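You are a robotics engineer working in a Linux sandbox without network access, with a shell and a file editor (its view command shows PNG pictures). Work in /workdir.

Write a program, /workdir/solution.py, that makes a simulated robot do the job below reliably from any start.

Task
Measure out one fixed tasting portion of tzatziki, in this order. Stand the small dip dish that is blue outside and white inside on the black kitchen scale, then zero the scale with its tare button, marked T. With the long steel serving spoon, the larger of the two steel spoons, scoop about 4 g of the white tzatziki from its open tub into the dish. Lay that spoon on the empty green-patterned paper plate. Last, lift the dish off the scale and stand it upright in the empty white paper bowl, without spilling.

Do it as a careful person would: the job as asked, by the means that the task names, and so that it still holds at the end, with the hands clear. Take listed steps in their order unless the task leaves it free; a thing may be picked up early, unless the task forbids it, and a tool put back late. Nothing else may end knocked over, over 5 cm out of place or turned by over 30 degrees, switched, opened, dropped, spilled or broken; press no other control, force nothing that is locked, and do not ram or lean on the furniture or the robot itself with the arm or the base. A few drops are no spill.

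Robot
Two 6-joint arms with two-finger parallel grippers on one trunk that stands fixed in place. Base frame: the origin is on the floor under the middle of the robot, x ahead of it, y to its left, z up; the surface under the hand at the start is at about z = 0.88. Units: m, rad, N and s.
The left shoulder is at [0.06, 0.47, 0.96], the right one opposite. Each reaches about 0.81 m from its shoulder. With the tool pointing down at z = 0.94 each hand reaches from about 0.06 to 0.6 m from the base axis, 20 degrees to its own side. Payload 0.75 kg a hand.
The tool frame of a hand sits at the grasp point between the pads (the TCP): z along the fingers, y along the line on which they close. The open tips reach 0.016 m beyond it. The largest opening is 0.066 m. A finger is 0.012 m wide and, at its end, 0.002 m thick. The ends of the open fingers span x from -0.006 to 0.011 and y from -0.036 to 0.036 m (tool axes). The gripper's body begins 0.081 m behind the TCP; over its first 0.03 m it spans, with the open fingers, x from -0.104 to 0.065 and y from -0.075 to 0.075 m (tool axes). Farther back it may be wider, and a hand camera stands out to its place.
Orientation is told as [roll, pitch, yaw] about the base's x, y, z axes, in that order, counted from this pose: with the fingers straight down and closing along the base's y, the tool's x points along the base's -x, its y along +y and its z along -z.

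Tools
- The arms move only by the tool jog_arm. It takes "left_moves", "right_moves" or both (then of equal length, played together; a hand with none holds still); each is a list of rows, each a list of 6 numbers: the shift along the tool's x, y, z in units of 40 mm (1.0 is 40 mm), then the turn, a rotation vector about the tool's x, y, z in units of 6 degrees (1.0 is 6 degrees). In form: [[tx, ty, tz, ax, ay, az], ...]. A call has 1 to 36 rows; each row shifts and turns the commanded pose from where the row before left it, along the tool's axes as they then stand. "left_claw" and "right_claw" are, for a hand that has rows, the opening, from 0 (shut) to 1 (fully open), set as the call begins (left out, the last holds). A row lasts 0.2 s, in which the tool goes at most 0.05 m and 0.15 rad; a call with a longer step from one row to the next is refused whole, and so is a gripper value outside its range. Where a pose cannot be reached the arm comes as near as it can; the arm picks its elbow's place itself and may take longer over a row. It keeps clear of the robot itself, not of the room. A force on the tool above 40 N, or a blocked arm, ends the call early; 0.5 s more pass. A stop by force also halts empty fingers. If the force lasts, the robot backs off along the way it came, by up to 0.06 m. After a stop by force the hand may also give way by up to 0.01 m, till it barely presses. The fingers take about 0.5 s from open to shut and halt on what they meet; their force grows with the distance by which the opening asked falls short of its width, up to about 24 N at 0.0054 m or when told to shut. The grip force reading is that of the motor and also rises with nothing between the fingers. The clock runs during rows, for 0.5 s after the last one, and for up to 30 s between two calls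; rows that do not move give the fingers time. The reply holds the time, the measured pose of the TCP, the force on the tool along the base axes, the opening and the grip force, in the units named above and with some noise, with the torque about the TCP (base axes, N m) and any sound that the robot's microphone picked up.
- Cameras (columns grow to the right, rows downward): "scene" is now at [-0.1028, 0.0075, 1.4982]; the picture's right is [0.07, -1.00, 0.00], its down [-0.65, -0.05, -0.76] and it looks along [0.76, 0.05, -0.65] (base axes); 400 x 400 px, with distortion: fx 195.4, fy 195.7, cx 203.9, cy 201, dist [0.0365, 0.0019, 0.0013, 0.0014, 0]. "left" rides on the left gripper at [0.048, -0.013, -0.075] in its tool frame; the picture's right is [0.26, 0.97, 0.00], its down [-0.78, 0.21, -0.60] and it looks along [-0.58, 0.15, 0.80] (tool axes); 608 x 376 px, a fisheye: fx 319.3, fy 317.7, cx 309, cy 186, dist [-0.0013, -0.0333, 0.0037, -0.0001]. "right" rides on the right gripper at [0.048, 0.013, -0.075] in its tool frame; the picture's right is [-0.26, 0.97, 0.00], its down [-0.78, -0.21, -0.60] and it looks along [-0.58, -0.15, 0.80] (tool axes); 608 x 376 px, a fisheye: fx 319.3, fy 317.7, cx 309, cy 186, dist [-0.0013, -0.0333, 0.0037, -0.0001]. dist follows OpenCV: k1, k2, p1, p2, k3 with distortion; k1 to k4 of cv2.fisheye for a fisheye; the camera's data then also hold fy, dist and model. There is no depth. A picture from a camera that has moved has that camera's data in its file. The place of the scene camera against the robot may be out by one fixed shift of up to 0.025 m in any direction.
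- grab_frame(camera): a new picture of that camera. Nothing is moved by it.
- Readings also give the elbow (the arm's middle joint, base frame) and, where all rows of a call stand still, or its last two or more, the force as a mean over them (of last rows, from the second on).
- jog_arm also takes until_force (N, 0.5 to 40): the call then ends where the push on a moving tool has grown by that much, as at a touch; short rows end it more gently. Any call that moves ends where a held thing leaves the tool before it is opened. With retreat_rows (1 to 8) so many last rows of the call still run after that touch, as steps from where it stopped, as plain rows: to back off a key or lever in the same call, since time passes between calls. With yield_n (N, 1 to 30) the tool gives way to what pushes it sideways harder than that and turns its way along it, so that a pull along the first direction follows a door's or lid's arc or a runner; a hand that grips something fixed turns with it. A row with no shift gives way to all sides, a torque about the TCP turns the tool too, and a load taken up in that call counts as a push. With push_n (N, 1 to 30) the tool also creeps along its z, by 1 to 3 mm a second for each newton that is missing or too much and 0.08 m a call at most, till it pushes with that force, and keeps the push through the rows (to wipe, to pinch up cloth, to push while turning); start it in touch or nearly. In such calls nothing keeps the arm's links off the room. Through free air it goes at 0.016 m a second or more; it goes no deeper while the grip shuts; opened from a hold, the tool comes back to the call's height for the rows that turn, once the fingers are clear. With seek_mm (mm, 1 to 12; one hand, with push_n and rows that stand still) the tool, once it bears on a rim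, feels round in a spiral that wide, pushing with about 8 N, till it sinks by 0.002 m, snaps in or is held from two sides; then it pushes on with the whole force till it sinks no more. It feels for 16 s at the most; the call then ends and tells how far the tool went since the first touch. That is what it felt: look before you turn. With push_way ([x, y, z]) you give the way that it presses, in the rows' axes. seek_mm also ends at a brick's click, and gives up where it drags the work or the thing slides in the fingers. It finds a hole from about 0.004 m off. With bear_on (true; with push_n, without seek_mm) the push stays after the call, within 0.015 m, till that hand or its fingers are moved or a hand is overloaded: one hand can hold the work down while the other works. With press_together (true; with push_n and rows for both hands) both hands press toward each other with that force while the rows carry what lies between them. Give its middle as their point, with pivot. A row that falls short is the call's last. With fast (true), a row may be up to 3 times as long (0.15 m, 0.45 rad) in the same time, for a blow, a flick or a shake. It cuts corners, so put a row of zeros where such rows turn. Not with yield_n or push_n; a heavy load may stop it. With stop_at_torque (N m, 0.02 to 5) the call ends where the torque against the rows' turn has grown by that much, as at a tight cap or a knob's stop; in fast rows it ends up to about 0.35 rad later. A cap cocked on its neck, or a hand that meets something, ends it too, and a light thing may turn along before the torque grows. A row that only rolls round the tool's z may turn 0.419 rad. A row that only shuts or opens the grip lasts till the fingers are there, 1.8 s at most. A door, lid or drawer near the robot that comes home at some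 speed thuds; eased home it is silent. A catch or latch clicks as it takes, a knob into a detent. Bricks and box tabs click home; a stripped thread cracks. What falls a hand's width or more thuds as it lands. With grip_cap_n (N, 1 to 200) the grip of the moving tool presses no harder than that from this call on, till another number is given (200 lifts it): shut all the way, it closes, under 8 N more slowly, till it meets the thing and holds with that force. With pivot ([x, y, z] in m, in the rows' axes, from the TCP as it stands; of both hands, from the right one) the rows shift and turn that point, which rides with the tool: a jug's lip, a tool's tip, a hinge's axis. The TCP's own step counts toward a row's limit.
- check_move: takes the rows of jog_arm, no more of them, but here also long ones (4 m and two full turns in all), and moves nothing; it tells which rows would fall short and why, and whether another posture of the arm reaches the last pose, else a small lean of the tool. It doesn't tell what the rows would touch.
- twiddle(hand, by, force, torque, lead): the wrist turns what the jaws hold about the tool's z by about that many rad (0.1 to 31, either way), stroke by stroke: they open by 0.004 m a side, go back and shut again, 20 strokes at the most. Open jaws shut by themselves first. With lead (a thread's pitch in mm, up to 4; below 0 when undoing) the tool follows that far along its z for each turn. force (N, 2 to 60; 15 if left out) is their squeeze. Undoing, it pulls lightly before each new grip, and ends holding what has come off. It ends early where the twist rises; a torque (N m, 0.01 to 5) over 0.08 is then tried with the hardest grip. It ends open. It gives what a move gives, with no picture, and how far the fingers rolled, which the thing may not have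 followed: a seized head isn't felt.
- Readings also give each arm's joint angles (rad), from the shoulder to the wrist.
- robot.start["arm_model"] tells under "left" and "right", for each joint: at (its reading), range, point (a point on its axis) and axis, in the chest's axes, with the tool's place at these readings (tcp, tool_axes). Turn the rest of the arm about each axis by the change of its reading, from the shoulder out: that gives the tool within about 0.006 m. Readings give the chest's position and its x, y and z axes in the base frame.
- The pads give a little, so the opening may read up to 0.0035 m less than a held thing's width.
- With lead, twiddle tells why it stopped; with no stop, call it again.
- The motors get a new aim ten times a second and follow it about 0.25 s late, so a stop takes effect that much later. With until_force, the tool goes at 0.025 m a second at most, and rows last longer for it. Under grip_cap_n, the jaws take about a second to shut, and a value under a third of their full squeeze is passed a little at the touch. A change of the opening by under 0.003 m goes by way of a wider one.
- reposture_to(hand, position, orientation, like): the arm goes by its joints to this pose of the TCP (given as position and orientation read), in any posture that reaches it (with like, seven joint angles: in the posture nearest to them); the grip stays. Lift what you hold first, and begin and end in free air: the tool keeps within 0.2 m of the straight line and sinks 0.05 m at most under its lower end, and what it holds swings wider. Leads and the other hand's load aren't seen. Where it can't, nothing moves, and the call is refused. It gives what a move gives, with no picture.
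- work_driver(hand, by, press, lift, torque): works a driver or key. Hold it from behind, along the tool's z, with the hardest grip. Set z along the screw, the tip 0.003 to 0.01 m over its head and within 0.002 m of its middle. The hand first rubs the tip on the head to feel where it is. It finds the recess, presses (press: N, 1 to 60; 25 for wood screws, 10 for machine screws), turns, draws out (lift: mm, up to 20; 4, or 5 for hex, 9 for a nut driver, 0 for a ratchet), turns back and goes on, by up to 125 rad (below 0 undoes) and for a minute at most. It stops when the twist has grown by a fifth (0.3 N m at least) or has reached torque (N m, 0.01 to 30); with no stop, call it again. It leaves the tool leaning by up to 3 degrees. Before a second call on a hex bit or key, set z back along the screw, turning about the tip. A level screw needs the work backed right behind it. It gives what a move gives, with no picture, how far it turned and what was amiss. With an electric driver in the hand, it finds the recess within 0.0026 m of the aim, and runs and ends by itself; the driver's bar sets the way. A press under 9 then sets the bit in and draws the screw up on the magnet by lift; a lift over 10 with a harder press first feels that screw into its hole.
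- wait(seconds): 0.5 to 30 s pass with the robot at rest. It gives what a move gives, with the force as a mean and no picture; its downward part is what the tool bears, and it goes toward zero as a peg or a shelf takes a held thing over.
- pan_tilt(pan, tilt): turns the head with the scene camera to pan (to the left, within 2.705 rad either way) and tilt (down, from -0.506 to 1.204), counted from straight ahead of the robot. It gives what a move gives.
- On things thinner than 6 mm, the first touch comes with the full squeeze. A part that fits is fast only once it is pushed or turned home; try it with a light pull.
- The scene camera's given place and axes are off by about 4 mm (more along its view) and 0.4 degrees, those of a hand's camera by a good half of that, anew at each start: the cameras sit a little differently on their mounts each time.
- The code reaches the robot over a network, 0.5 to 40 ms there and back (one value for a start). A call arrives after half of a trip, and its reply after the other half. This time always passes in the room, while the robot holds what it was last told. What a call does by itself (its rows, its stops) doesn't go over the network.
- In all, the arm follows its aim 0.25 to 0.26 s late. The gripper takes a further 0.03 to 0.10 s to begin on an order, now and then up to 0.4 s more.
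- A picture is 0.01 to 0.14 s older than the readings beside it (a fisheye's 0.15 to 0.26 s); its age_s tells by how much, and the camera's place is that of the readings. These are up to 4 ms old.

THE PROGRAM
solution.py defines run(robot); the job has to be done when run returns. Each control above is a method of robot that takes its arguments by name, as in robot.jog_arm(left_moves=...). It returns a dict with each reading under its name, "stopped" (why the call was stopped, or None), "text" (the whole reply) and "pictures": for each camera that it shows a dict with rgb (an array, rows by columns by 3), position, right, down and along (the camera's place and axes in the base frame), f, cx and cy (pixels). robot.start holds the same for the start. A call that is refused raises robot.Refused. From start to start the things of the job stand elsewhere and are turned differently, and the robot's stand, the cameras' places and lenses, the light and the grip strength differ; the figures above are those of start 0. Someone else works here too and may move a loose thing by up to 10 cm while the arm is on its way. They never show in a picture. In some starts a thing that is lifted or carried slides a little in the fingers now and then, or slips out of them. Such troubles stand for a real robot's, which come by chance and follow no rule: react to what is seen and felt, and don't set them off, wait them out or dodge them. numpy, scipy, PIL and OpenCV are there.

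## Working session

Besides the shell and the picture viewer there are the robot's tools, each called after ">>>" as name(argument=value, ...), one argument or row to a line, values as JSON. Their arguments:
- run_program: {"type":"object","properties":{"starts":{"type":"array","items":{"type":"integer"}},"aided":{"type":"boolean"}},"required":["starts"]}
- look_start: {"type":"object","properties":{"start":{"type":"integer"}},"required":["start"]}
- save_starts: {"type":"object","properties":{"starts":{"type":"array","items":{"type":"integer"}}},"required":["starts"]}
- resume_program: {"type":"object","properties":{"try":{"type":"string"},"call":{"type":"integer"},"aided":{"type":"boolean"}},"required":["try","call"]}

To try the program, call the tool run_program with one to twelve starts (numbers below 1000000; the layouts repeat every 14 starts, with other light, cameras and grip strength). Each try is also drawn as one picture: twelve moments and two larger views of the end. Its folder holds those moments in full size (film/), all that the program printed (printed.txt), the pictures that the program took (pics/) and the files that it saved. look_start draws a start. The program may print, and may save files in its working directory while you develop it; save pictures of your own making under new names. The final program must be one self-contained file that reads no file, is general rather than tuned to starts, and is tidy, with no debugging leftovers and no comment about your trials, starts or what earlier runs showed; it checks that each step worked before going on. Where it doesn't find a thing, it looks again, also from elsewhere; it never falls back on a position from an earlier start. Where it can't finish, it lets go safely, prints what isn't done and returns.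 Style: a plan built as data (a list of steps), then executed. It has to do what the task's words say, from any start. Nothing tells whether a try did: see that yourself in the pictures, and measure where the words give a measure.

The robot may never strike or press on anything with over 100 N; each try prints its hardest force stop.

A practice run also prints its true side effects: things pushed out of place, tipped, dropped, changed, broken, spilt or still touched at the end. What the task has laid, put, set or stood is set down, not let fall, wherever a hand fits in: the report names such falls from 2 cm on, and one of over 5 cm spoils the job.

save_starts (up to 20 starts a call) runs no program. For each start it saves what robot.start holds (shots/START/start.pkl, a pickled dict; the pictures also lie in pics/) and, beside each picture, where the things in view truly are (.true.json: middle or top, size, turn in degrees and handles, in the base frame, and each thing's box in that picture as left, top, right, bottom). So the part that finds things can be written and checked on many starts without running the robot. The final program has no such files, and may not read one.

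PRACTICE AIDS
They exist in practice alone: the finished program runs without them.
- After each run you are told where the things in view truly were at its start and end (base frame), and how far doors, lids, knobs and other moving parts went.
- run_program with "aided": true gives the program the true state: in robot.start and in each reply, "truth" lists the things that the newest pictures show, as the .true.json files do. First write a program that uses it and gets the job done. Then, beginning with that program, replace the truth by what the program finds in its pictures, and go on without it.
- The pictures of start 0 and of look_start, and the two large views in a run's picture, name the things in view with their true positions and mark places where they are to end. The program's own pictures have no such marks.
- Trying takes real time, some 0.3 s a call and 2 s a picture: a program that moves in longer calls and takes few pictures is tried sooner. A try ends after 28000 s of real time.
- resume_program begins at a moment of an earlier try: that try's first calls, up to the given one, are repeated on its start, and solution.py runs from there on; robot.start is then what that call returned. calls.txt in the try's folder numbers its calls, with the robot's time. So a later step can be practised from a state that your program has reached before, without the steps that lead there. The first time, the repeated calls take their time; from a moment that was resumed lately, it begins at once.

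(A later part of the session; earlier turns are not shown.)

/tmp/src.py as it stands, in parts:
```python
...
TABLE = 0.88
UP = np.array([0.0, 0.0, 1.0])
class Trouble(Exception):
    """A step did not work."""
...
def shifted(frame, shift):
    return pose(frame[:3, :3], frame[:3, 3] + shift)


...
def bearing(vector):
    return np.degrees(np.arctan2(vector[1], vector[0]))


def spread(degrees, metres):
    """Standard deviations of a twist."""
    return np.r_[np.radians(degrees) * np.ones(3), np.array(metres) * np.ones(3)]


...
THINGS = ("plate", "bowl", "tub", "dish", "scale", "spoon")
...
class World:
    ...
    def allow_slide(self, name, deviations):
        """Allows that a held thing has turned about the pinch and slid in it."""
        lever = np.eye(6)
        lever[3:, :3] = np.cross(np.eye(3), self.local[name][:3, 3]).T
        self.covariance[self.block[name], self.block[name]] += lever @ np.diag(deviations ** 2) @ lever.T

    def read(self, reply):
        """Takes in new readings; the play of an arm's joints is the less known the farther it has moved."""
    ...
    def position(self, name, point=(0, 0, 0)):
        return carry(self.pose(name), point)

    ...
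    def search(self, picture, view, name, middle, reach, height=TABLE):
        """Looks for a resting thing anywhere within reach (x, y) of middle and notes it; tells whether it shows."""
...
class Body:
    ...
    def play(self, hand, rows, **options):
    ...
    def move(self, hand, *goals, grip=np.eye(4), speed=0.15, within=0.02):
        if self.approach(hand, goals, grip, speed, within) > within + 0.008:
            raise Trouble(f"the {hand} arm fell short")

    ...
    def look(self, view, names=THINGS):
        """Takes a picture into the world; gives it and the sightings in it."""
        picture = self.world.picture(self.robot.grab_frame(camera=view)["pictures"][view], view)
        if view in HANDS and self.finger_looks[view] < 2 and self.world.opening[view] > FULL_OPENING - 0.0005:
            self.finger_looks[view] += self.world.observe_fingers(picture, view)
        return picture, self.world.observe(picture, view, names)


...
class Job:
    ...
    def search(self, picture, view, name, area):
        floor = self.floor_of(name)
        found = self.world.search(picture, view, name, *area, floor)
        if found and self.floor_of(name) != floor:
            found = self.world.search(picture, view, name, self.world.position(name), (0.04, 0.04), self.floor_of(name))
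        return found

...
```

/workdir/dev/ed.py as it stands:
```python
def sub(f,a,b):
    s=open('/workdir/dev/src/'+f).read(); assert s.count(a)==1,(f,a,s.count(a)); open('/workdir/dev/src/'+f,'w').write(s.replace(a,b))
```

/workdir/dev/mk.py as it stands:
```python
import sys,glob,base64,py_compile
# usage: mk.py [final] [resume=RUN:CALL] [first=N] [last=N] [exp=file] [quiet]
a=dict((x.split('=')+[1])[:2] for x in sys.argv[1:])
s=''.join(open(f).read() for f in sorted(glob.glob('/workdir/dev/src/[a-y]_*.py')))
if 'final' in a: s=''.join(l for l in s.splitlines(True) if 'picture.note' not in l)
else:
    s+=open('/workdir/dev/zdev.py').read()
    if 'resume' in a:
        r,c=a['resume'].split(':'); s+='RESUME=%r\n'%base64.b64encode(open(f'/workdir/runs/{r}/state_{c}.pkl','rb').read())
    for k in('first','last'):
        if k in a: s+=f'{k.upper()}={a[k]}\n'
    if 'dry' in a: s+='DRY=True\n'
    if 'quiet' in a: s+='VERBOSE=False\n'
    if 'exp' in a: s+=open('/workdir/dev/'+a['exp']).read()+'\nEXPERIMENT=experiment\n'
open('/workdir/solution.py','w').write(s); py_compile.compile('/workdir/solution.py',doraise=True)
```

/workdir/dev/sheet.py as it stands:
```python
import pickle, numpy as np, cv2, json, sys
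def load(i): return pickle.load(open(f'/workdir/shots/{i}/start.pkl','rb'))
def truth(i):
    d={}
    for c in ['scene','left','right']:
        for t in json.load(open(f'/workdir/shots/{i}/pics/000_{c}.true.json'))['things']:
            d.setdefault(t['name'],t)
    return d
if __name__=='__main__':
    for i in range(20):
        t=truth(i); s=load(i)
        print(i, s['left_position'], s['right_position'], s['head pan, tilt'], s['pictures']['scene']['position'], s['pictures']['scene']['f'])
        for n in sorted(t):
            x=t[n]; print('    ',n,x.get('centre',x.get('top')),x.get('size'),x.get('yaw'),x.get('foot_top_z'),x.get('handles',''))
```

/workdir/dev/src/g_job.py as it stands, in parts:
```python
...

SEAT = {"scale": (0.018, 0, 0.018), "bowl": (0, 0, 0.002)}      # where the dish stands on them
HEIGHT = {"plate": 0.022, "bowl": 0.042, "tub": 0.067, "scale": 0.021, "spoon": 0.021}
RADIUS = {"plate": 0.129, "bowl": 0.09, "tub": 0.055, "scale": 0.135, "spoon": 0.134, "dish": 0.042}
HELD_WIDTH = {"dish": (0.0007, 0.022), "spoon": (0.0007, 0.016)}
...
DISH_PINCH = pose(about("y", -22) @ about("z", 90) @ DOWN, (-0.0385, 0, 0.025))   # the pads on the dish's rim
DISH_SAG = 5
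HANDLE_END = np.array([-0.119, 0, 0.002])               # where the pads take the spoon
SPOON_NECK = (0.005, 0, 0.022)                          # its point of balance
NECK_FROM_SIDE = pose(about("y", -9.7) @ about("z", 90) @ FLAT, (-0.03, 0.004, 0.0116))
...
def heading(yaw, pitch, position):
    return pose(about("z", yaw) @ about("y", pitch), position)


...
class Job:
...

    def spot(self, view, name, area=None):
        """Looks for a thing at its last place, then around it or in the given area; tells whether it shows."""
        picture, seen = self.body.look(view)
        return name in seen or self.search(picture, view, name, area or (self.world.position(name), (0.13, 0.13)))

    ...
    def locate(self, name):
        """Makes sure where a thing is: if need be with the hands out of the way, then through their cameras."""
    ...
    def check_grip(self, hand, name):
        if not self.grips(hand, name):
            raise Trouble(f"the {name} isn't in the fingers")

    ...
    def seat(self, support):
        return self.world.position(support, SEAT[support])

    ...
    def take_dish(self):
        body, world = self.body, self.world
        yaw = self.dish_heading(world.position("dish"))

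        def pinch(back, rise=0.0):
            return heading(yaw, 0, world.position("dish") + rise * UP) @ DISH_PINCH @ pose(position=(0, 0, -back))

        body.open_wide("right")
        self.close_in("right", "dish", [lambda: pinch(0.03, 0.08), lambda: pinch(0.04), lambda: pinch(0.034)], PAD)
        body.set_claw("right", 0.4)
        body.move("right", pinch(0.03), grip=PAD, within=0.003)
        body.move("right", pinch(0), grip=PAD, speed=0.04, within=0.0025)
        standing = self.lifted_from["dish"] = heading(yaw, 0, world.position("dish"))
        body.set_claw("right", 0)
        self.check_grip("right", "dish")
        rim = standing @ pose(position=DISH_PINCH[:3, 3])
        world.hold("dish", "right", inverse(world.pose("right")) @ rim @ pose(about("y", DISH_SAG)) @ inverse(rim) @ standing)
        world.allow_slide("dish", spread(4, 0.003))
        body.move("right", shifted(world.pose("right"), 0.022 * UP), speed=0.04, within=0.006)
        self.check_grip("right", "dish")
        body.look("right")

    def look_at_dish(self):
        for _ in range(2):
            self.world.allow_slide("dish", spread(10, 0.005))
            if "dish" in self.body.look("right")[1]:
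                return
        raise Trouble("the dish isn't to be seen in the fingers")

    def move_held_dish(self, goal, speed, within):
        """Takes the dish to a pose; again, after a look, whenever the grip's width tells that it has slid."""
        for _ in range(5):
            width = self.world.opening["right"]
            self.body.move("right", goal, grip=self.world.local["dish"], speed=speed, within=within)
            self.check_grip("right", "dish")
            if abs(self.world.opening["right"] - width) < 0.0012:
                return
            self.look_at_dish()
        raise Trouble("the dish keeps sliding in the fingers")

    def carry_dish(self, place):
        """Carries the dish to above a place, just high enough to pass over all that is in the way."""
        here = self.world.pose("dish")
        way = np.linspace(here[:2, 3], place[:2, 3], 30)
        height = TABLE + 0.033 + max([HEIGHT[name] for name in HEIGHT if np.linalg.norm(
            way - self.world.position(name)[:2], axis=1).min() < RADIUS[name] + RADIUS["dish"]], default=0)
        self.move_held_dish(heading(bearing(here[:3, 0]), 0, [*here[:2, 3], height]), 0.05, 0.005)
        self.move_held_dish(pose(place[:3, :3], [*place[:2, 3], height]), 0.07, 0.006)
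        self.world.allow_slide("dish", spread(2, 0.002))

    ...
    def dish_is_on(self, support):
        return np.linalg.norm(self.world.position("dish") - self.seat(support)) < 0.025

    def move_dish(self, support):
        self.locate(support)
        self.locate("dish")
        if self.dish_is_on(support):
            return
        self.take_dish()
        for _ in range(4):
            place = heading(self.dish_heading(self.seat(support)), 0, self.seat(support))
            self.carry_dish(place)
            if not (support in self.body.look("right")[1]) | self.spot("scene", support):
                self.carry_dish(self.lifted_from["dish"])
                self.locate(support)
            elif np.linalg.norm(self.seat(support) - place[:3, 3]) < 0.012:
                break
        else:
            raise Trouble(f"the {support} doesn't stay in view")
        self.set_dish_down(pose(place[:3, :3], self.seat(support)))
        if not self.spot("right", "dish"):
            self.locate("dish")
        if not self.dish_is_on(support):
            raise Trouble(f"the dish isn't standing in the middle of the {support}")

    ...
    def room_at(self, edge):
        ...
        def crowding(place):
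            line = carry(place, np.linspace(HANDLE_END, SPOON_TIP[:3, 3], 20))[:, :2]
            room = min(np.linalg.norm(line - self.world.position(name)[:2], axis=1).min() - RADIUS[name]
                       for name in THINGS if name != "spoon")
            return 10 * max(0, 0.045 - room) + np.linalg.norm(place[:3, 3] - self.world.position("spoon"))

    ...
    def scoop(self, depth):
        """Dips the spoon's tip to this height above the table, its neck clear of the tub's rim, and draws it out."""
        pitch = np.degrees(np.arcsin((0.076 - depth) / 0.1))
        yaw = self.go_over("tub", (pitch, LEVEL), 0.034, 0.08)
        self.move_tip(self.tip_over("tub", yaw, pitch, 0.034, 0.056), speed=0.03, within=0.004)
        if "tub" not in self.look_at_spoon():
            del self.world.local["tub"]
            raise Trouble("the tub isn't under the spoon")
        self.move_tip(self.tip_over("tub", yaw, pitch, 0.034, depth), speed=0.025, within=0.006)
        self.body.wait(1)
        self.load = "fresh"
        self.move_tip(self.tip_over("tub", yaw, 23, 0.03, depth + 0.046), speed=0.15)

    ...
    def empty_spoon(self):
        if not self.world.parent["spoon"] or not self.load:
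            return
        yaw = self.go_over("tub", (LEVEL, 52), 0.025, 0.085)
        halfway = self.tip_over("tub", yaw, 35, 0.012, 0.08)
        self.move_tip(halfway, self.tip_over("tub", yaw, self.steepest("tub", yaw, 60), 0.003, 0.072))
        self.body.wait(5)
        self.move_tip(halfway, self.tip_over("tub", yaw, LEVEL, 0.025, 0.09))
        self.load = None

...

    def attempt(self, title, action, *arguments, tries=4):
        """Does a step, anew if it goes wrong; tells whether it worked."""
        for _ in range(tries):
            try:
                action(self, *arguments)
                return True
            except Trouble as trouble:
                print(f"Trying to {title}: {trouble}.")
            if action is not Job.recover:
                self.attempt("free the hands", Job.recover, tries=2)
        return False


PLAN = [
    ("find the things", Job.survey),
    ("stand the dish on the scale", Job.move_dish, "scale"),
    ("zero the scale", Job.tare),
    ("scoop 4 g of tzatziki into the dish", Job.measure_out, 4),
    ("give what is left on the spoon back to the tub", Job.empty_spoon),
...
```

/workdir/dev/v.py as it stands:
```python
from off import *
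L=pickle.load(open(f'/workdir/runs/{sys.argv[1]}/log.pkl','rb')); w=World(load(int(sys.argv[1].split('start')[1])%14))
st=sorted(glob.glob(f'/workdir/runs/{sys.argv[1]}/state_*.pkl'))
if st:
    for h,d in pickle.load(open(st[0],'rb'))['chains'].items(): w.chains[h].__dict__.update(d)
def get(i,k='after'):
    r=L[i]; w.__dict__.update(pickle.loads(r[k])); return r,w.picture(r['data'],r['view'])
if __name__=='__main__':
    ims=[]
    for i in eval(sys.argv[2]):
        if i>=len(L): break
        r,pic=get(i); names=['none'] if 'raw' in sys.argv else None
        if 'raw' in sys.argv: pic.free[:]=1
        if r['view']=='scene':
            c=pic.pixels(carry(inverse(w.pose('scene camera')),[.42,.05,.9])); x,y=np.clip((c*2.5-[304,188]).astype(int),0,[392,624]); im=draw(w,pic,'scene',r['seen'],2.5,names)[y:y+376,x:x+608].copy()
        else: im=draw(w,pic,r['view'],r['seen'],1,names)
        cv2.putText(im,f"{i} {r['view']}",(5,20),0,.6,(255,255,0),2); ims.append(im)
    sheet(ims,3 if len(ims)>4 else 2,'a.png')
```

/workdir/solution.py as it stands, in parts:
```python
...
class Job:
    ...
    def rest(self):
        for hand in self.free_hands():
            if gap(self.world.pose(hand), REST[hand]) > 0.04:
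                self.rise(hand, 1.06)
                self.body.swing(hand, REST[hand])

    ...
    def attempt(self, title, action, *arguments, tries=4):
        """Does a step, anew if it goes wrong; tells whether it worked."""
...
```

```bash
cd /workdir/dev; cat > e1.py <<'EOF'
from ed import sub
G='g_job.py'
sub(G,'''    def look_at_dish(self):
        for _ in range(2):
            self.world.allow_slide("dish", spread(10, 0.005))
            if "dish" in self.body.look("right")[1]:
                return
        raise Trouble("the dish isn't to be seen in the fingers")

    def move_held_dish(self, goal, speed, within):
        """Takes the dish to a pose; again, after a look, whenever the grip's width tells that it has slid."""
        for _ in range(5):
            width = self.world.opening["right"]
            self.body.move("right", goal, grip=self.world.local["dish"], speed=speed, within=within)
            self.check_grip("right", "dish")
            if abs(self.world.opening["right"] - width) < 0.0012:
                return
            self.look_at_dish()
        raise Trouble("the dish keeps sliding in the fingers")
''','''    def dish_is_askew(self):
        return not STRAIGHT_WIDTH[0] < self.world.opening["right"] < STRAIGHT_WIDTH[1]

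    def look_past_dish(self):
        """Gives the things that the right camera shows. A dish that hangs askew isn't followed: it will swing back."""
        return self.body.look("right", [name for name in THINGS if name != "dish" or not self.dish_is_askew()])[1]

    def move_held_dish(self, goal, speed, within):
        self.body.move("right", goal, grip=self.world.local["dish"], speed=speed, within=within)
        self.check_grip("right", "dish")
''')
sub(G,'''        self.check_grip("right", "dish")
        body.look("right")
''','''        self.check_grip("right", "dish")
        self.look_past_dish()
''')
sub(G,'''        height = TABLE + 0.033 + max([HEIGHT[name] for name in HEIGHT if np.linalg.norm(
            way - self.world.position(name)[:2], axis=1).min() < RADIUS[name] + RADIUS["dish"]], default=0)
        self.move_held_dish(heading(bearing(here[:3, 0]), 0, [*here[:2, 3], height]), 0.05, 0.005)
''','''        if np.linalg.norm(way[-1] - way[0]) < 0.01:
            return
        passed = [HEIGHT[name] for name in HEIGHT if self.room_from(name, way) < RADIUS["dish"]]
        height = TABLE + max(passed, default=0) + (0.055 if self.dish_is_askew() else 0.033)
        self.move_held_dish(heading(bearing(here[:3, 0]), 0, [*here[:2, 3], height]), 0.05, 0.005)
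        if self.dish_is_askew() and place is not self.lifted_from["dish"]:
            raise Trouble("the dish has slid in the fingers")
''')
sub(G,'''        body, world = self.body, self.world
        self.move_held_dish(shifted(place, 0.008 * UP), 0.04, 0.003)
''','''        """Lowers the dish till it bears, and lets go; one that hangs askew rights itself as it comes down."""
        body, world = self.body, self.world
        if not self.dish_is_askew():
            self.move_held_dish(shifted(place, 0.008 * UP), 0.04, 0.003)
''')
sub(G,'''(support in self.body.look("right")[1]) |''','''(support in self.look_past_dish()) |''')
sub(G,'''            room = min(np.linalg.norm(line - self.world.position(name)[:2], axis=1).min() - RADIUS[name]
                       for name in THINGS if name != "spoon")
''','''            room = min(self.room_from(name, line) for name in THINGS if name != "spoon")
''')
sub(G,'''    def spot(self, view, name, area=None):
''','''    def room_from(self, name, places):
        """How far the nearest of these places (x, y) is from a thing's edge."""
        return np.linalg.norm(places - self.world.position(name)[:2], axis=1).min() - RADIUS[name]

    def spot(self, view, name, area=None):
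''')
sub(G,'''DISH_SAG = 5
''','''DISH_SAG = 5
STRAIGHT_WIDTH = (0.0055, 0.011)                        # the grip's width while the dish hangs straight
''')
sub(G,'tries=4):','tries=5):')
EOF
python3 e1.py; python3 mk.py resume=066_start122:123 first=6
```

```text
(no output)
```

>>> resume_program(
  try="066_start122",
  call=123,
  aided=true,
)

```text
start 122: the program ran to its end; ended at 219 s after 35 calls; force stops 0; side effects: none; picture: runs/069_start122/film.png
truly, at the start (base frame, m): dip dish middle [0.438, -0.074, 0.895], turned 104.0 degrees; kitchen scale pan top [0.648, -0.2, 0.898], turned -90.0 degrees; kitchen scale tare button middle [0.544, -0.255, 0.899], slid to -0.0 (shut 0.0, open 0.002); serving spoon middle [0.465, 0.083, 0.89], turned 0.0 degrees; tzatziki tub middle [0.63, 0.0, 0.914], turned -90.0 degrees; paper plate middle [0.501, 0.346, 0.891], turned -44.0 degrees; paper bowl middle [0.46, -0.34, 0.901], turned -90.0 degrees; kitchen scale middle [0.63, -0.2, 0.889], turned -90.0 degrees
truly, at the end (base frame, m): dip dish middle [0.458, -0.342, 0.897], turned 110.0 degrees; kitchen scale pan top [0.648, -0.2, 0.898], turned -90.0 degrees; serving spoon middle [0.466, 0.324, 0.903], turned 28.0 degrees; tzatziki tub middle [0.63, 0.0, 0.914], turned -90.0 degrees; paper plate middle [0.507, 0.348, 0.891], turned -45.0 degrees; paper bowl middle [0.453, -0.341, 0.901], turned -91.0 degrees
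truly, parts that move: kitchen scale tare button slides from 0 (shut) to 2 (open) mm: -0 at the start, -0 to -0 on the way, -0 at the end
.....................................................................................................................................................................................................................................................................................................................................................................................................................................................................................................................................................................................................................................................................................................................................................................................................................................................................................................................................................................................................................................................................................................................................................................................................................................................................................................................................................................................................................................................................................................................................................................................................................................................................................................................................................................................................................................................................................................................................................................................................................................................................................................................................................................................................................................................................................................................................................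..............................................................................................................................................................................................................................................
```

```bash
cd /workdir/dev; grep -v '^\.\.\.' /workdir/runs/069_start122/printed.txt | sed -E 's/ +/ /g; s/\[ /[/g; s/ \]/]/g' | cut -c1-140 | tail -n +11
```

```text
 m c137 right n1 to[616.5 -202. 922.7] miss[0.3 -0.9 -0.8][-0.3 -0. 0.2] w26.0 F[-21.7, -10.4, -1.1]
 m c140 right n2 to[618.2 -199.2 946.8] miss[0.2 0.8 -5.7][0.2 0. 0.1] w9.1 F[30.7, 15.6, 1.8]
 L5 c141 t192 right dish:0.98([-1.4 -0.3 0.3] tilt6/5) scale:0.64
 m c142 right n1 to[656.7 -189.9 955.] miss[-0.5 0.9 -1.][-0.2 0.1 0.3] w9.1 F[27.3, 13.3, 2.8]
 m c144 right n2 to[467.9 -339.1 955.] miss[-1.8 -0.8 -0.9][0.3 0.1 -0.2] w8.6 F[0.7, 0.1, 4.5]
 L6 c145 t199 right [bowl 0.3] dish:0.98([1. -1.1 0.2] tilt0/1)
 L7 c146 t199 scene plate:0.98 bowl:0.73 tub:1.00 [dish 0.6]([1. -1.1 0.2] tilt0/1) scale:0.89 spoon:0.82(tip[-5.7 -2.8 0.5] yaw0.2 pitch5.2
## checkpoint set_dish_down call 146 t 198.9 real 54
 m c148 right n2 to[467.8 -339.1 890.5] miss[0.4 0.1 0.6][0.1 0.2 -0.1] w8.6 F[13.2, 6.3, -4.2]
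 m c149 right n1 to[467.8 -339.1 878.5] miss[3.3 0.4 7.5][0.2 -1.1 0.2] w8.6 F[3.0, 1.2, 13.1]
 m c152 right n2 to[427.3 -337. 920.7] miss[0.4 0.6 0.6][-0.1 -0.3 0.2] w24.7 F[-0.3, 0.7, -7.7]
 m c153 right n1 to[421.4 -337.1 951.2] miss[-0.2 -1.7 0.4][-0. -0.1 -0.1] w24.7 F[-0.2, -1.0, -10.0]
 m c154 right n1 to[421.2 -338.8 1010.] miss[0.4 1.8 0.4][0.3 0.2 0.2] w24.7 F[-0.3, 0.5, -9.8]
 !!MOVED paper bowl [460. -340. 901.] [-7. -1. 0.] -91.0
 L8 c156 t213 right plate:1.00 [bowl 0.5] tub:0.97 dish:1.00([1.5 -2.4 0.3] tilt0/0) scale:0.69
 m c157 right n1 to[422.2 -337.3 1060.] miss[-0.8 -1.5 -0.1][-0.2 -0.1 -0.] w65.5 F[-1.4, 1.5, -9.9]
 m c158 right n1 to[270. -420. 1120.] miss[0.6 -2.9 0.1][-0.2 -0.3 -0.2] w65.5 F[1.6, 0.3, -8.6]
END real 89
```

```bash
cd /workdir/dev; cat > x7.py <<'EOF'
PADDING=False
def experiment(job):
    for s in ('bowl','scale','bowl','scale','bowl'): print('X',s,job.attempt('move',Job.move_dish,s))
    job.rest()
EOF
python3 mk.py resume=066_start122:123 exp=x7.py; sed -i 's/^PADDING=False/PADDING=True/' /workdir/solution.py
```

```text
(no output)
```

>>> resume_program(
  try="066_start122",
  call=123,
  aided=true,
)

```text
start 122: the program ran to its end; ended at 522 s after 291 calls; force stops 0; side effects: spare bowl was pushed out of place; picture: runs/070_start122/film.png
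truly, at the start (base frame, m): dip dish middle [0.438, -0.074, 0.895], turned 104.0 degrees; kitchen scale pan top [0.648, -0.2, 0.898], turned -90.0 degrees; kitchen scale tare button middle [0.544, -0.255, 0.899], slid to -0.0 (shut 0.0, open 0.002); serving spoon middle [0.465, 0.083, 0.89], turned 0.0 degrees; tzatziki tub middle [0.63, 0.0, 0.914], turned -90.0 degrees; paper plate middle [0.501, 0.346, 0.891], turned -44.0 degrees; paper bowl middle [0.46, -0.34, 0.901], turned -90.0 degrees; kitchen scale middle [0.63, -0.2, 0.889], turned -90.0 degrees
truly, at the end (base frame, m): dip dish middle [0.39, -0.331, 0.897], turned 112.0 degrees; kitchen scale pan top [0.648, -0.2, 0.898], turned -90.0 degrees; kitchen scale tare button middle [0.544, -0.255, 0.899], slid to -0.0 (shut 0.0, open 0.002); serving spoon middle [0.466, 0.324, 0.903], turned 28.0 degrees; tzatziki tub middle [0.63, 0.0, 0.914], turned -90.0 degrees; paper plate middle [0.507, 0.348, 0.891], turned -45.0 degrees; paper bowl middle [0.39, -0.331, 0.901], turned -78.0 degrees
truly, parts that move: kitchen scale tare button slides from 0 (shut) to 2 (open) mm: -0 at the start, -0 to -0 on the way, -0 at the end
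................................................................................................................................................................................................................................................................................................................................................................................................................................................................................................................................................................................................................................................................................................................................................................................................................................................................................................................................................................................................................................................................................................................................................................................................................................................................................................................................................................................................................................................................................................................................................................................................................................................................................................................................................................................................................................................................................................................................................................................................................................................................................................................................................................................................................................................................................................................................................................................................................................................................................................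...................................................................................................
```

```bash
cd /workdir/dev; cat > w.sh <<'EOF'
#!/bin/bash
for d in $(ls -d /workdir/runs/$1_start*); do echo "$(basename $d): $(awk '/^    m .* right /{match($0,/ w[0-9.]+/); w=substr($0,RSTART+2,RLENGTH-2)+0; if(w<22){printf "%s ",w} else if(p<22) printf "| "; p=w} /^Trying|^X |STOPPED|BLOCKED|MOVED|Error/{printf "<%s> ",substr($0,1,90)}' $d/printed.txt | sed -E 's/ +/ /g')"; done
EOF
chmod +x w.sh; ./w.sh 070
```

```text
070_start122: | 9.1 9.1 9.1 9.1 9.1 | < !!MOVED paper bowl [ 460. -340. 901.] [-7. -1. 0.] -90.0> <X bowl True> < !!MOVED paper bowl [ 453. -341. 902.] [-4. 1. 7.] -90.0> <Trying to move: the dish isn't where it was.> < !!MOVED paper bowl [ 449. -340. 909.] [-6. 2. -8.] -88.0> <Trying to move: the dish isn't where it was.> < !!MOVED paper bowl [ 439. -338. 907.] [-6. 2. -6.] -85.0> < !!MOVED paper bowl [ 433. -336. 901.] [-2. 1. 5.] -85.0> <Trying to move: the dish isn't where it was.> < !!MOVED paper bowl [ 431. -335. 906.] [-6. 2. -5.] -82.0> < !!MOVED paper bowl [ 425. -333. 901.] [-3. 1. 5.] -82.0> <Trying to move: the dish isn't where it was.> < !!MOVED paper bowl [ 422. -332. 906.] [-7. 0. -5.] -82.0> <Trying to move: the dish isn't where it was.> <X scale False> < !!MOVED paper bowl [ 412. -332. 905.] [-6. 0. -4.] -80.0> <X bowl True> <Trying to move: the dish isn't where it was.> < !!MOVED paper bowl [ 403. -332. 904.] [-5. 0. -3.] -79.0> 8.3 8.3 8.3 8.3 8.3 | <X scale True> 8.3 8.3 8.3 8.3 8.3 | < !!MOVED paper bowl [ 397. -332. 901.] [-7. 1. 0.] -78.0> <X bowl True> 
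```

```bash
cd /workdir/dev; grep -E "scene|SEARCH" /workdir/runs/070_start122/printed.txt | sed -E 's/ +/ /g; s/\[ /[/g; s/ \]/]/g; s/plate:[0-9.]+//; s/ spoon.*//; s/ tub:[0-9.]+//' | cut -c1-140 | head -50; grep -h "MOVED" /workdir/runs/0[3-6]*/printed.txt | sed -E 's/ +/ /g; s/\[ /[/g' | awk '{gsub(/[\[\]]/," "); n=NF; dx=$(n-3); dy=$(n-2); if (dx*dx+dy*dy>400) print $2,$3}' | sort | uniq -c
```

```text
 L0 c124 t174 scene  bowl:1.00 dish:1.00([0.1 0.2 -0.8] tilt0/0) scale:0.85
 L1 c125 t174 scene  bowl:1.00 dish:1.00([0. 0.2 -0.8] tilt0/0) scale:0.85
 L7 c146 t199 scene  bowl:0.73 [dish 0.6]([0.9 -1.3 -0.6] tilt0/1) scale:0.89
 L9 c156 t212 scene  [bowl 0.9] dish:0.68([1.9 -2.1 0.2] tilt0/0) scale:0.93
 L10 c157 t212 scene  [bowl 0.9] dish:0.68([2. -2. 0.1] tilt0/0) scale:0.93
 SEARCH right dish False
 L14 c164 t216 scene  [bowl 0.7] [dish 0.8]([5.9 -2.2 -8.6] tilt0/8) scale:0.94
 SEARCH scene dish False
 L15 c170 t228 scene  [bowl 1.0] [dish 1.0]([12. -5.2 0.4] tilt0/0) scale:0.94
 L16 c171 t228 scene  [bowl 1.0] [dish 1.0]([12. -5.2 0.4] tilt0/0) scale:0.94
 SEARCH scene dish False
 L17 c172 t228 scene  [bowl 1.0] [dish 1.0]([12. -5.2 0.4] tilt0/0) scale:0.94
 SEARCH scene dish False
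 SEARCH left dish False
 SEARCH left dish False
 SEARCH left dish False
 SEARCH left dish False
 SEARCH right dish (array([457.3, -335.3, 882.3]), array([-9.9, 2.4, -0.6]))
 SEARCH right dish False
 L26 c193 t252 scene  [bowl 0.6] [dish 0.8]([5.1 -3.7 -6.6] tilt0/7) scale:0.94
 SEARCH scene dish False
 L27 c199 t264 scene  [bowl 1.0] [dish 1.0]([11.1 -5.7 0.4] tilt0/0) scale:0.94
 L28 c200 t264 scene  [bowl 1.0] [dish 1.0]([11.1 -5.7 0.4] tilt0/0) scale:0.94
 SEARCH scene dish False
 L29 c201 t264 scene  [bowl 1.0] [dish 1.0]([11.1 -5.8 0.4] tilt0/0) scale:0.94
 SEARCH scene dish False
 SEARCH left dish False
 SEARCH left dish False
 SEARCH left dish False
 SEARCH left dish False
 SEARCH right dish (array([448.2, -332.2, 882.2]), array([-8.9, 2.7, -0.6]))
 SEARCH right dish False
 L38 c221 t286 scene  [bowl 0.6] [dish 0.8]([4.1 -3.2 -5.9] tilt0/5) scale:0.93
 SEARCH scene dish False
 L39 c227 t298 scene  [bowl 1.0] [dish 1.0]([10.1 -6.2 0.1] tilt0/0) scale:0.94
 L40 c228 t298 scene  [bowl 1.0] [dish 1.0]([10.1 -6.2 0.1] tilt0/0) scale:0.94
 SEARCH scene dish False
 L41 c229 t298 scene  [bowl 1.0] [dish 1.0]([10.1 -6.2 0.1] tilt0/0) scale:0.94
 SEARCH scene dish False
 SEARCH left dish False
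 SEARCH left dish False
 SEARCH left dish False
 SEARCH left dish False
 SEARCH right dish (array([440.2, -329. , 882.2]), array([-8. , 3.3, -0.2]))
 SEARCH right dish False
 L50 c248 t320 scene  [bowl 0.6] [dish 0.8]([4. -4. -6.] tilt0/6) scale:0.93
 SEARCH scene dish False
 L51 c254 t331 scene  [bowl 1.0] [dish 1.0]([11. -3. 0.] tilt0/0) scale:0.95
 L52 c255 t331 scene  [bowl 1.0] [dish 1.0]([11. -3. 0.] tilt0/0) scale:0.95
 SEARCH scene dish False
     10 dip dish
      5 paper bowl
      2 paper plate
     83 serving spoon
```

```bash
cd /workdir/runs; for f in 0[3-6]*/printed.txt; do awk -v f=$f '/checkpoint/{c=$3"@"$5} /!!MOVED paper/{s=$0; gsub(/[\[\]]/," ",s); n=split(s,a," "); dx=a[n-3]; dy=a[n-2]; if(dx*dx+dy*dy>400){getline l; print f,c,a[3],dx,dy,substr(l,1,30)}}' $f; done; cd ../dev; cat > y7.py <<'EOF'
import sys; sys.argv=['v','070_start122']
exec(open('v.py').read().split("if __name__")[0])
for i,r in enumerate(L):
    if r['view']=='scene' and i in (9,15,27,39,51) or i==8:
        r,pic=get(i,'before'); p0=w.position('bowl'); t=time.time(); ok=w.search(pic,r['view'],'bowl',p0,(.13,.13)); print(i,r['view'],ok,(w.position('bowl')-p0)*1000,np.array(r['truth']['paper bowl']['centre'])*1000,round(time.time()-t,1))
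EOF
head -12 off.py; python3 y7.py
```

```text
038_start11/printed.txt set_spoon_down@115 plate 21. -5.   L41 c125 t173 scene plate:0.
038_start3/printed.txt set_dish_down@134 bowl -21. -4.   L46 c143 t195 right plate:1.
039_start4/printed.txt move_dish@150 bowl -71. -37.   L59 c168 t221 right [bowl 0.
039_start6/printed.txt tare@44 bowl 24. -20.   L19 c49 t63 right bowl:0.80 
047_start13/printed.txt lay_spoon@123 plate -17. 20.   L46 c124 t164 scene [plate 1
064_start100/printed.txt tare@34 bowl 54. -26.   L13 c39 t48 right [bowl 0.3]
064_start108/printed.txt tare@33 bowl -9. -29.   L13 c39 t48 right [bowl 0.3]
import sys,pickle,time,glob
sys.path.insert(0,'/workdir/dev')
src=''.join(open(f).read() for f in sorted(glob.glob('/workdir/dev/src/[a-y]_*.py')))
exec(compile(src,'SRC','exec'))
open('/tmp/src.py','w').write(src)
from sheet import load,truth
from fit import sheet
np.set_printoptions(precision=2,suppress=True,linewidth=200)
NAMES={'plate':'paper plate','bowl':'paper bowl','tub':'tzatziki tub','dish':'dip dish','scale':'kitchen scale','spoon':'serving spoon'}
def true_pose(n,t):
    c=np.array(t['centre']); yaw=t['yaw']+(90 if n=='scale' else 0)
    if n=='spoon' and t.get('tilt'):
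8 right False [0. 0. 0.] [ 453. -341.  901.] 0.1
9 scene True [-6.66 -0.96 -0.4 ] [ 453. -341.  901.] 0.0
15 scene True [-16.91   1.43  -0.4 ] [ 443. -338.  901.] 0.0
27 scene True [-26.35   4.18  -0.33] [ 433. -336.  901.] 0.0
39 scene True [-35.65   7.2   -0.29] [ 425. -333.  901.] 0.0
51 scene False [0. 0. 0.] [ 415. -332.  901.] 0.0
```

```bash
cd /workdir/dev; cat > e1.py <<'EOF'
from ed import sub
G='g_job.py'
sub(G,'''SEAT = {"scale": (0.018, 0, 0.018), "bowl": (0, 0, 0.002)}      # where the dish stands on them
''','''SEAT = {"scale": (0.018, 0, 0.018), "bowl": (0, 0, 0.002)}      # where the dish stands on them
SEAT_ROOM = {"scale": 0.025, "bowl": 0.036}                     # and how far from there it may be
''')
sub(G,'''self.seat(support)) < 0.025''','''self.seat(support)) < SEAT_ROOM[support]''')
sub(G,'''            self.locate("dish")
        if not self.dish_is_on(support):
''','''            self.locate("dish")
        self.rest()
        self.spot("scene", support)
        if not self.dish_is_on(support):
''')
EOF
python3 e1.py; cat > x7.py <<'EOF'
def sag(job):
    b=job.body
    for cap in (3,2,1.5,1):
        b.play('right',[[0]*6]*3,right_claw=0,grip_cap_n=cap); print('X cap',cap,job.world.opening['right']*1000)
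        if job.world.opening['right']>.0115: break
    b.play('right',[[0]*6]*3,right_claw=0,grip_cap_n=200); print('X full',job.world.opening['right']*1000)
def experiment(job):
    job.attempt(*PLAN[0]); todo=[1]; td=Job.take_dish; lp=Job.look_past_dish
    def take(j):
        td(j)
        if todo: todo.pop(); sag(j)
    Job.take_dish=take
    print('X scale',job.attempt(*PLAN[1]))
    cd=Job.carry_dish; todo2=[1]
    def carry_(j,place):
        cd(j,place)
        if todo2: todo2.pop(); sag(j)
    Job.carry_dish=carry_
    print('X bowl',job.attempt(*PLAN[6])); job.rest()
EOF
python3 mk.py exp=x7.py
```

```text
(no output)
```

>>> run_program(
  starts=[1,4,10,7],
  aided=true,
)

```text
start 1: the program ran to its end; ended at 147 s after 118 calls; force stops 0; side effects: none; picture: runs/071_start1/film.png
truly, at the start (base frame, m): dip dish middle [0.302, -0.028, 0.895], turned 179.0 degrees; kitchen scale pan top [0.498, -0.15, 0.898], turned -90.0 degrees; kitchen scale tare button middle [0.394, -0.205, 0.899], slid to -0.0 (shut 0.0, open 0.002); serving spoon middle [0.315, 0.133, 0.89], turned 0.0 degrees; tzatziki tub middle [0.496, 0.02, 0.914], turned 97.0 degrees; paper plate middle [0.371, 0.425, 0.891], turned -17.0 degrees; paper bowl middle [0.31, -0.29, 0.901], turned -90.0 degrees; kitchen scale middle [0.48, -0.15, 0.889], turned -90.0 degrees
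truly, at the end (base frame, m): dip dish middle [0.309, -0.289, 0.897], turned 163.0 degrees; kitchen scale pan top [0.498, -0.15, 0.898], turned -90.0 degrees; kitchen scale tare button middle [0.394, -0.205, 0.899], slid to -0.0 (shut 0.0, open 0.002); serving spoon middle [0.315, 0.133, 0.89], turned 0.0 degrees; tzatziki tub middle [0.496, 0.02, 0.914], turned 97.0 degrees; paper plate middle [0.371, 0.425, 0.891], turned -17.0 degrees; paper bowl middle [0.301, -0.287, 0.901], turned -89.0 degrees; kitchen scale middle [0.48, -0.15, 0.889], turned -90.0 degrees
truly, parts that move: kitchen scale tare button slides from 0 (shut) to 2 (open) mm: -0 at the start, -0 to -0 on the way, -0 at the end
.....................................................................................................................................................................................................................................................................................................................................................................................................................................................................................................................................................................................................................................................................................................................................................................................................................................................................................................................................................................................................................................................................................................................................................................................................................................................................................................................................................................................................................................................................................................................................................................................................................................................................................................................................................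..............................................................................................................................................................................................................................................................................................................................................................................................................................................................................................................................................................................................................................................................................................................................................................................................................................................

start 4: the program ran to its end; ended at 105 s after 87 calls; force stops 0; side effects: none; picture: runs/071_start4/film.png
truly, at the start (base frame, m): dip dish middle [0.265, -0.018, 0.895], turned -133.0 degrees; kitchen scale pan top [0.498, -0.15, 0.898], turned -90.0 degrees; kitchen scale tare button middle [0.394, -0.205, 0.899], slid to -0.0 (shut 0.0, open 0.002); serving spoon middle [0.315, 0.133, 0.89], turned 0.0 degrees; tzatziki tub middle [0.535, 0.073, 0.914], turned 0.0 degrees; paper plate middle [0.36, 0.418, 0.891], turned -116.0 degrees; paper bowl middle [0.31, -0.29, 0.901], turned -90.0 degrees; kitchen scale middle [0.48, -0.15, 0.889], turned -90.0 degrees
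truly, at the end (base frame, m): dip dish middle [0.302, -0.282, 0.897], turned -132.0 degrees; kitchen scale pan top [0.498, -0.15, 0.898], turned -90.0 degrees; kitchen scale tare button middle [0.394, -0.205, 0.899], slid to -0.0 (shut 0.0, open 0.002); serving spoon middle [0.315, 0.133, 0.89], turned 0.0 degrees; tzatziki tub middle [0.535, 0.073, 0.914], turned 0.0 degrees; paper plate middle [0.36, 0.418, 0.891], turned -116.0 degrees; paper bowl middle [0.302, -0.284, 0.901], turned -84.0 degrees; kitchen scale middle [0.48, -0.15, 0.889], turned -90.0 degrees
truly, parts that move: kitchen scale tare button slides from 0 (shut) to 2 (open) mm: -0 at the start, -0 to -0 on the way, -0 at the end
....................................................................................................................................................................................................................................................................................................................................................................................................................................................................................................................................................................................................................................................................................................................................................................................................................................................................................................................................................................................................................................................................................................................................................................................................................................................................................................................................................................................................................................................................................................................................................................................................................................................................................................................................................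...............................................................................................................................................................................................................................................................................................................................................................................................................................................................................................................................................................................................................................................................................................................................................................................................................................................

start 10: the program ran to its end; ended at 105 s after 86 calls; force stops 0; side effects: none; picture: runs/071_start10/film.png
truly, at the start (base frame, m): dip dish middle [0.438, -0.074, 0.895], turned 104.0 degrees; kitchen scale pan top [0.648, -0.2, 0.898], turned -90.0 degrees; kitchen scale tare button middle [0.544, -0.255, 0.899], slid to -0.0 (shut 0.0, open 0.002); serving spoon middle [0.465, 0.083, 0.89], turned 0.0 degrees; tzatziki tub middle [0.63, 0.0, 0.914], turned -90.0 degrees; paper plate middle [0.501, 0.346, 0.891], turned -44.0 degrees; paper bowl middle [0.46, -0.34, 0.901], turned -90.0 degrees; kitchen scale middle [0.63, -0.2, 0.889], turned -90.0 degrees
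truly, at the end (base frame, m): dip dish middle [0.458, -0.339, 0.897], turned 105.0 degrees; kitchen scale pan top [0.648, -0.2, 0.898], turned -90.0 degrees; serving spoon middle [0.465, 0.083, 0.89], turned 0.0 degrees; tzatziki tub middle [0.63, 0.0, 0.914], turned -90.0 degrees; paper plate middle [0.501, 0.346, 0.891], turned -44.0 degrees; paper bowl middle [0.453, -0.34, 0.901], turned -90.0 degrees
truly, parts that move: kitchen scale tare button slides from 0 (shut) to 2 (open) mm: -0 at the start, -0 to -0 on the way, -0 at the end
.......................................................................................................................................................................................................................................................................................................................................................................................................................................................................................................................................................................................................................................................................................................................................................................................................................................................................................................................................................................................................................................................................................................................................................................................................................................................................................................................................................................................................................................................................................................................................................................................................................................................................................................................................................................................................................................................................................................................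............................................................................................................................................................................................................................................................................................................................................................................................................................................................................................................................................................................................................................................................................

start 7: the program ran to its end; ended at 104 s after 80 calls; force stops 0; side effects: none; picture: runs/071_start7/film.png
truly, at the start (base frame, m): dip dish middle [0.28, -0.113, 0.895], turned -45.0 degrees; kitchen scale pan top [0.498, -0.2, 0.898], turned -90.0 degrees; kitchen scale tare button middle [0.394, -0.255, 0.899], slid to -0.0 (shut 0.0, open 0.002); serving spoon middle [0.315, 0.083, 0.89], turned 0.0 degrees; tzatziki tub middle [0.525, 0.02, 0.914], turned 0.0 degrees; paper plate middle [0.352, 0.29, 0.891], turned 162.0 degrees; paper bowl middle [0.31, -0.34, 0.901], turned -90.0 degrees; kitchen scale middle [0.48, -0.2, 0.889], turned -90.0 degrees
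truly, at the end (base frame, m): dip dish middle [0.309, -0.337, 0.897], turned -53.0 degrees; kitchen scale pan top [0.498, -0.2, 0.898], turned -90.0 degrees; serving spoon middle [0.315, 0.083, 0.89], turned 0.0 degrees; tzatziki tub middle [0.525, 0.02, 0.914], turned 0.0 degrees; paper plate middle [0.352, 0.29, 0.891], turned 162.0 degrees; paper bowl middle [0.304, -0.338, 0.901], turned -89.0 degrees; kitchen scale middle [0.48, -0.2, 0.889], turned -90.0 degrees
truly, parts that move: kitchen scale tare button slides from 0 (shut) to 2 (open) mm: -0 at the start, -0 to -0 on the way, -0 at the end
.......................................................................................................................................................................................................................................................................................................................................................................................................................................................................................................................................................................................................................................................................................................................................................................................................................................................................................................................................................................................................................................................................................................................................................................................................................................................................................................................................................................................................................................................................................................................................................................................................................................................................................................................................................................................................................................................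............................................................................................................................................................................................................................................................................................................................................................................................................................................................................................................................................................................................................................................................................................................................................
```

```bash
cd /workdir/dev; ./w.sh 071
```

```text
071_start1: | < !!MOVED dip dish [302. -28. 895.] [ -2. -63. 0.] 173.0> <Trying to stand the dish on the scale: the dish isn't where it was.> 9.1 <X cap 3 9.9> <X cap 2 9.9> <X cap 1.5 9.9> <X cap 1 9.9> <X full 9.1> 9.1 9.1 9.1 9.1 | <X scale True> 8.7 14.4 <Trying to stand the dish in the bowl: the dish has slid in the fingers.> <X cap 3 14.8> <X full 14.4> 2.7 | 9.1 9.1 9.1 8.4 8.4 | < !!MOVED paper bowl [ 310. -290. 901.] [-9. 3. 0.] -89.0> <X bowl True> 
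071_start10: | 9.3 <X cap 3 9.9> <X cap 2 9.9> <X cap 1.5 9.9> <X cap 1 10.1> <X full 9.299999999999999> 9.3 9.3 9.3 9.3 | <X scale True> 9.3 9.3 9.3 <X cap 3 9.9> <X cap 2 9.9> <X cap 1.5 9.9> <X cap 1 9.9> <X full 9.299999999999999> 9.3 9.3 | < !!MOVED paper bowl [ 460. -340. 901.] [-7. 0. 0.] -90.0> <X bowl True> 
071_start4: | 8.9 <X cap 3 9.299999999999999> <X cap 2 9.5> <X cap 1.5 9.5> <X cap 1 9.5> <X full 8.9> 8.9 8.8 8.8 8.8 | <X scale True> 9.3 9.3 8.5 <X cap 3 9.1> <X cap 2 9.2> <X cap 1.5 9.2> <X cap 1 9.2> <X full 8.4> 8.4 8.4 | < !!MOVED paper bowl [ 310. -290. 901.] [-8. 6. 0.] -84.0> <X bowl True> 
071_start7: | 9 <X cap 3 9.799999999999999> <X cap 2 9.799999999999999> <X cap 1.5 9.799999999999999> <X cap 1 9.799999999999999> <X full 9.0> 9 9 9 9 | <X scale True> 8.1 8.1 8.1 <X cap 3 8.7> <X cap 2 9.0> <X cap 1.5 9.0> <X cap 1 9.0> <X full 8.1> 8.1 8.1 | < !!MOVED paper bowl [ 310. -340. 901.] [-6. 2. 0.] -89.0> <X bowl True> 
```

```bash
cd /workdir/dev; cat > e1.py <<'EOF'
from ed import sub
G='g_job.py'
sub(G,'''            del self.world.local["tub"]
''','')
sub(G,'''        if not self.world.parent["spoon"] or not self.load:''','''        if not self.load or not self.world.parent["spoon"]:''')
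EOF
python3 e1.py; python3 mk.py final; cd ..; python3 -m pyflakes solution.py 2>&1 | head; awk 'length>120{print FILENAME":"FNR": "length": "$0}' dev/src/*.py | sed 's#dev/src/##'; python3 - <<'EOF'
import ast,re
s=open('/workdir/solution.py').read(); t=ast.parse(s)
names=set()
for n in ast.walk(t):
    if isinstance(n,(ast.FunctionDef,ast.ClassDef)): names.add(n.name)
    if isinstance(n,ast.Assign):
        for g in n.targets:
            for m in ast.walk(g):
                if isinstance(m,ast.Name): names.add(m.id)
                if isinstance(m,ast.Attribute): names.add(m.attr)
for n in sorted(names):
    c=len(re.findall(r'\b%s\b'%n,s))
    if c<2: print('unused',n)
EOF
```

```text
python3.13: No module named pyflakes
b_shapes.py:64: 122:     side = np.array([(-134.3, 2, 1.4), (-131.3, 6.4, 1.4), (-125, 8.1, 1.4), (-110, 8, 1.3), (-90, 8, 2), (-60, 7.2, 6.5),
b_shapes.py:87: 121:     "scale": [Solid(DARK, 70, slab(0, 109.9, 84, 18, 6.9, 16.3)), Solid(BRIGHT, 40, slab(-85.6, 12.2, 30.2, 0.3, 17.7))],
c_picture.py:116: 121:         return np.stack([self.pixels(carry(nudged(frame, step), points)) - base for step in 1e-5 * np.eye(6)], -1) / 1e-5
d_world.py:131: 123:         return list(itertools.compress(sightings, max(itertools.product((False, True), repeat=len(sightings)), key=merit)))
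f_body.py:124: 122:             excess = np.r_[(reach - 0.53) / 0.025, (0.27 - reach) / 0.04, (0.65 - joints[4]) / 0.15, (0.35 - room) / 0.12]
g_job.py:65: 122:                 if support in self.world.local and all(np.abs(self.world.relative(name, support)[0][:2, 3]) < half_sizes):
g_job.py:106: 121:         for name in [name for name in THINGS if name not in seen and not self.search(picture, "scene", name, WORK_AREA)]:
g_job.py:169: 126:         world.hold("dish", "right", inverse(world.pose("right")) @ rim @ pose(about("y", DISH_SAG)) @ inverse(rim) @ standing)
g_job.py:361: 124:             self.close_in("left", "spoon", [lambda: pose(about("y", -10) @ DOWN, world.position("spoon", (-0.05, 0, 0.17))),
g_job.py:403: 122:         body.move("left", handle((22 + dip) / 2, -0.004, 0.03), handle(dip, 0, 0.005), grip=end, speed=0.04, within=0.004)
g_job.py:580: 121:             low, high = (self.tip_over("dish", yaw, min(self.tipped, steepest) - back, 0.012, 0.068) for back in (12, 0))
unused run
```

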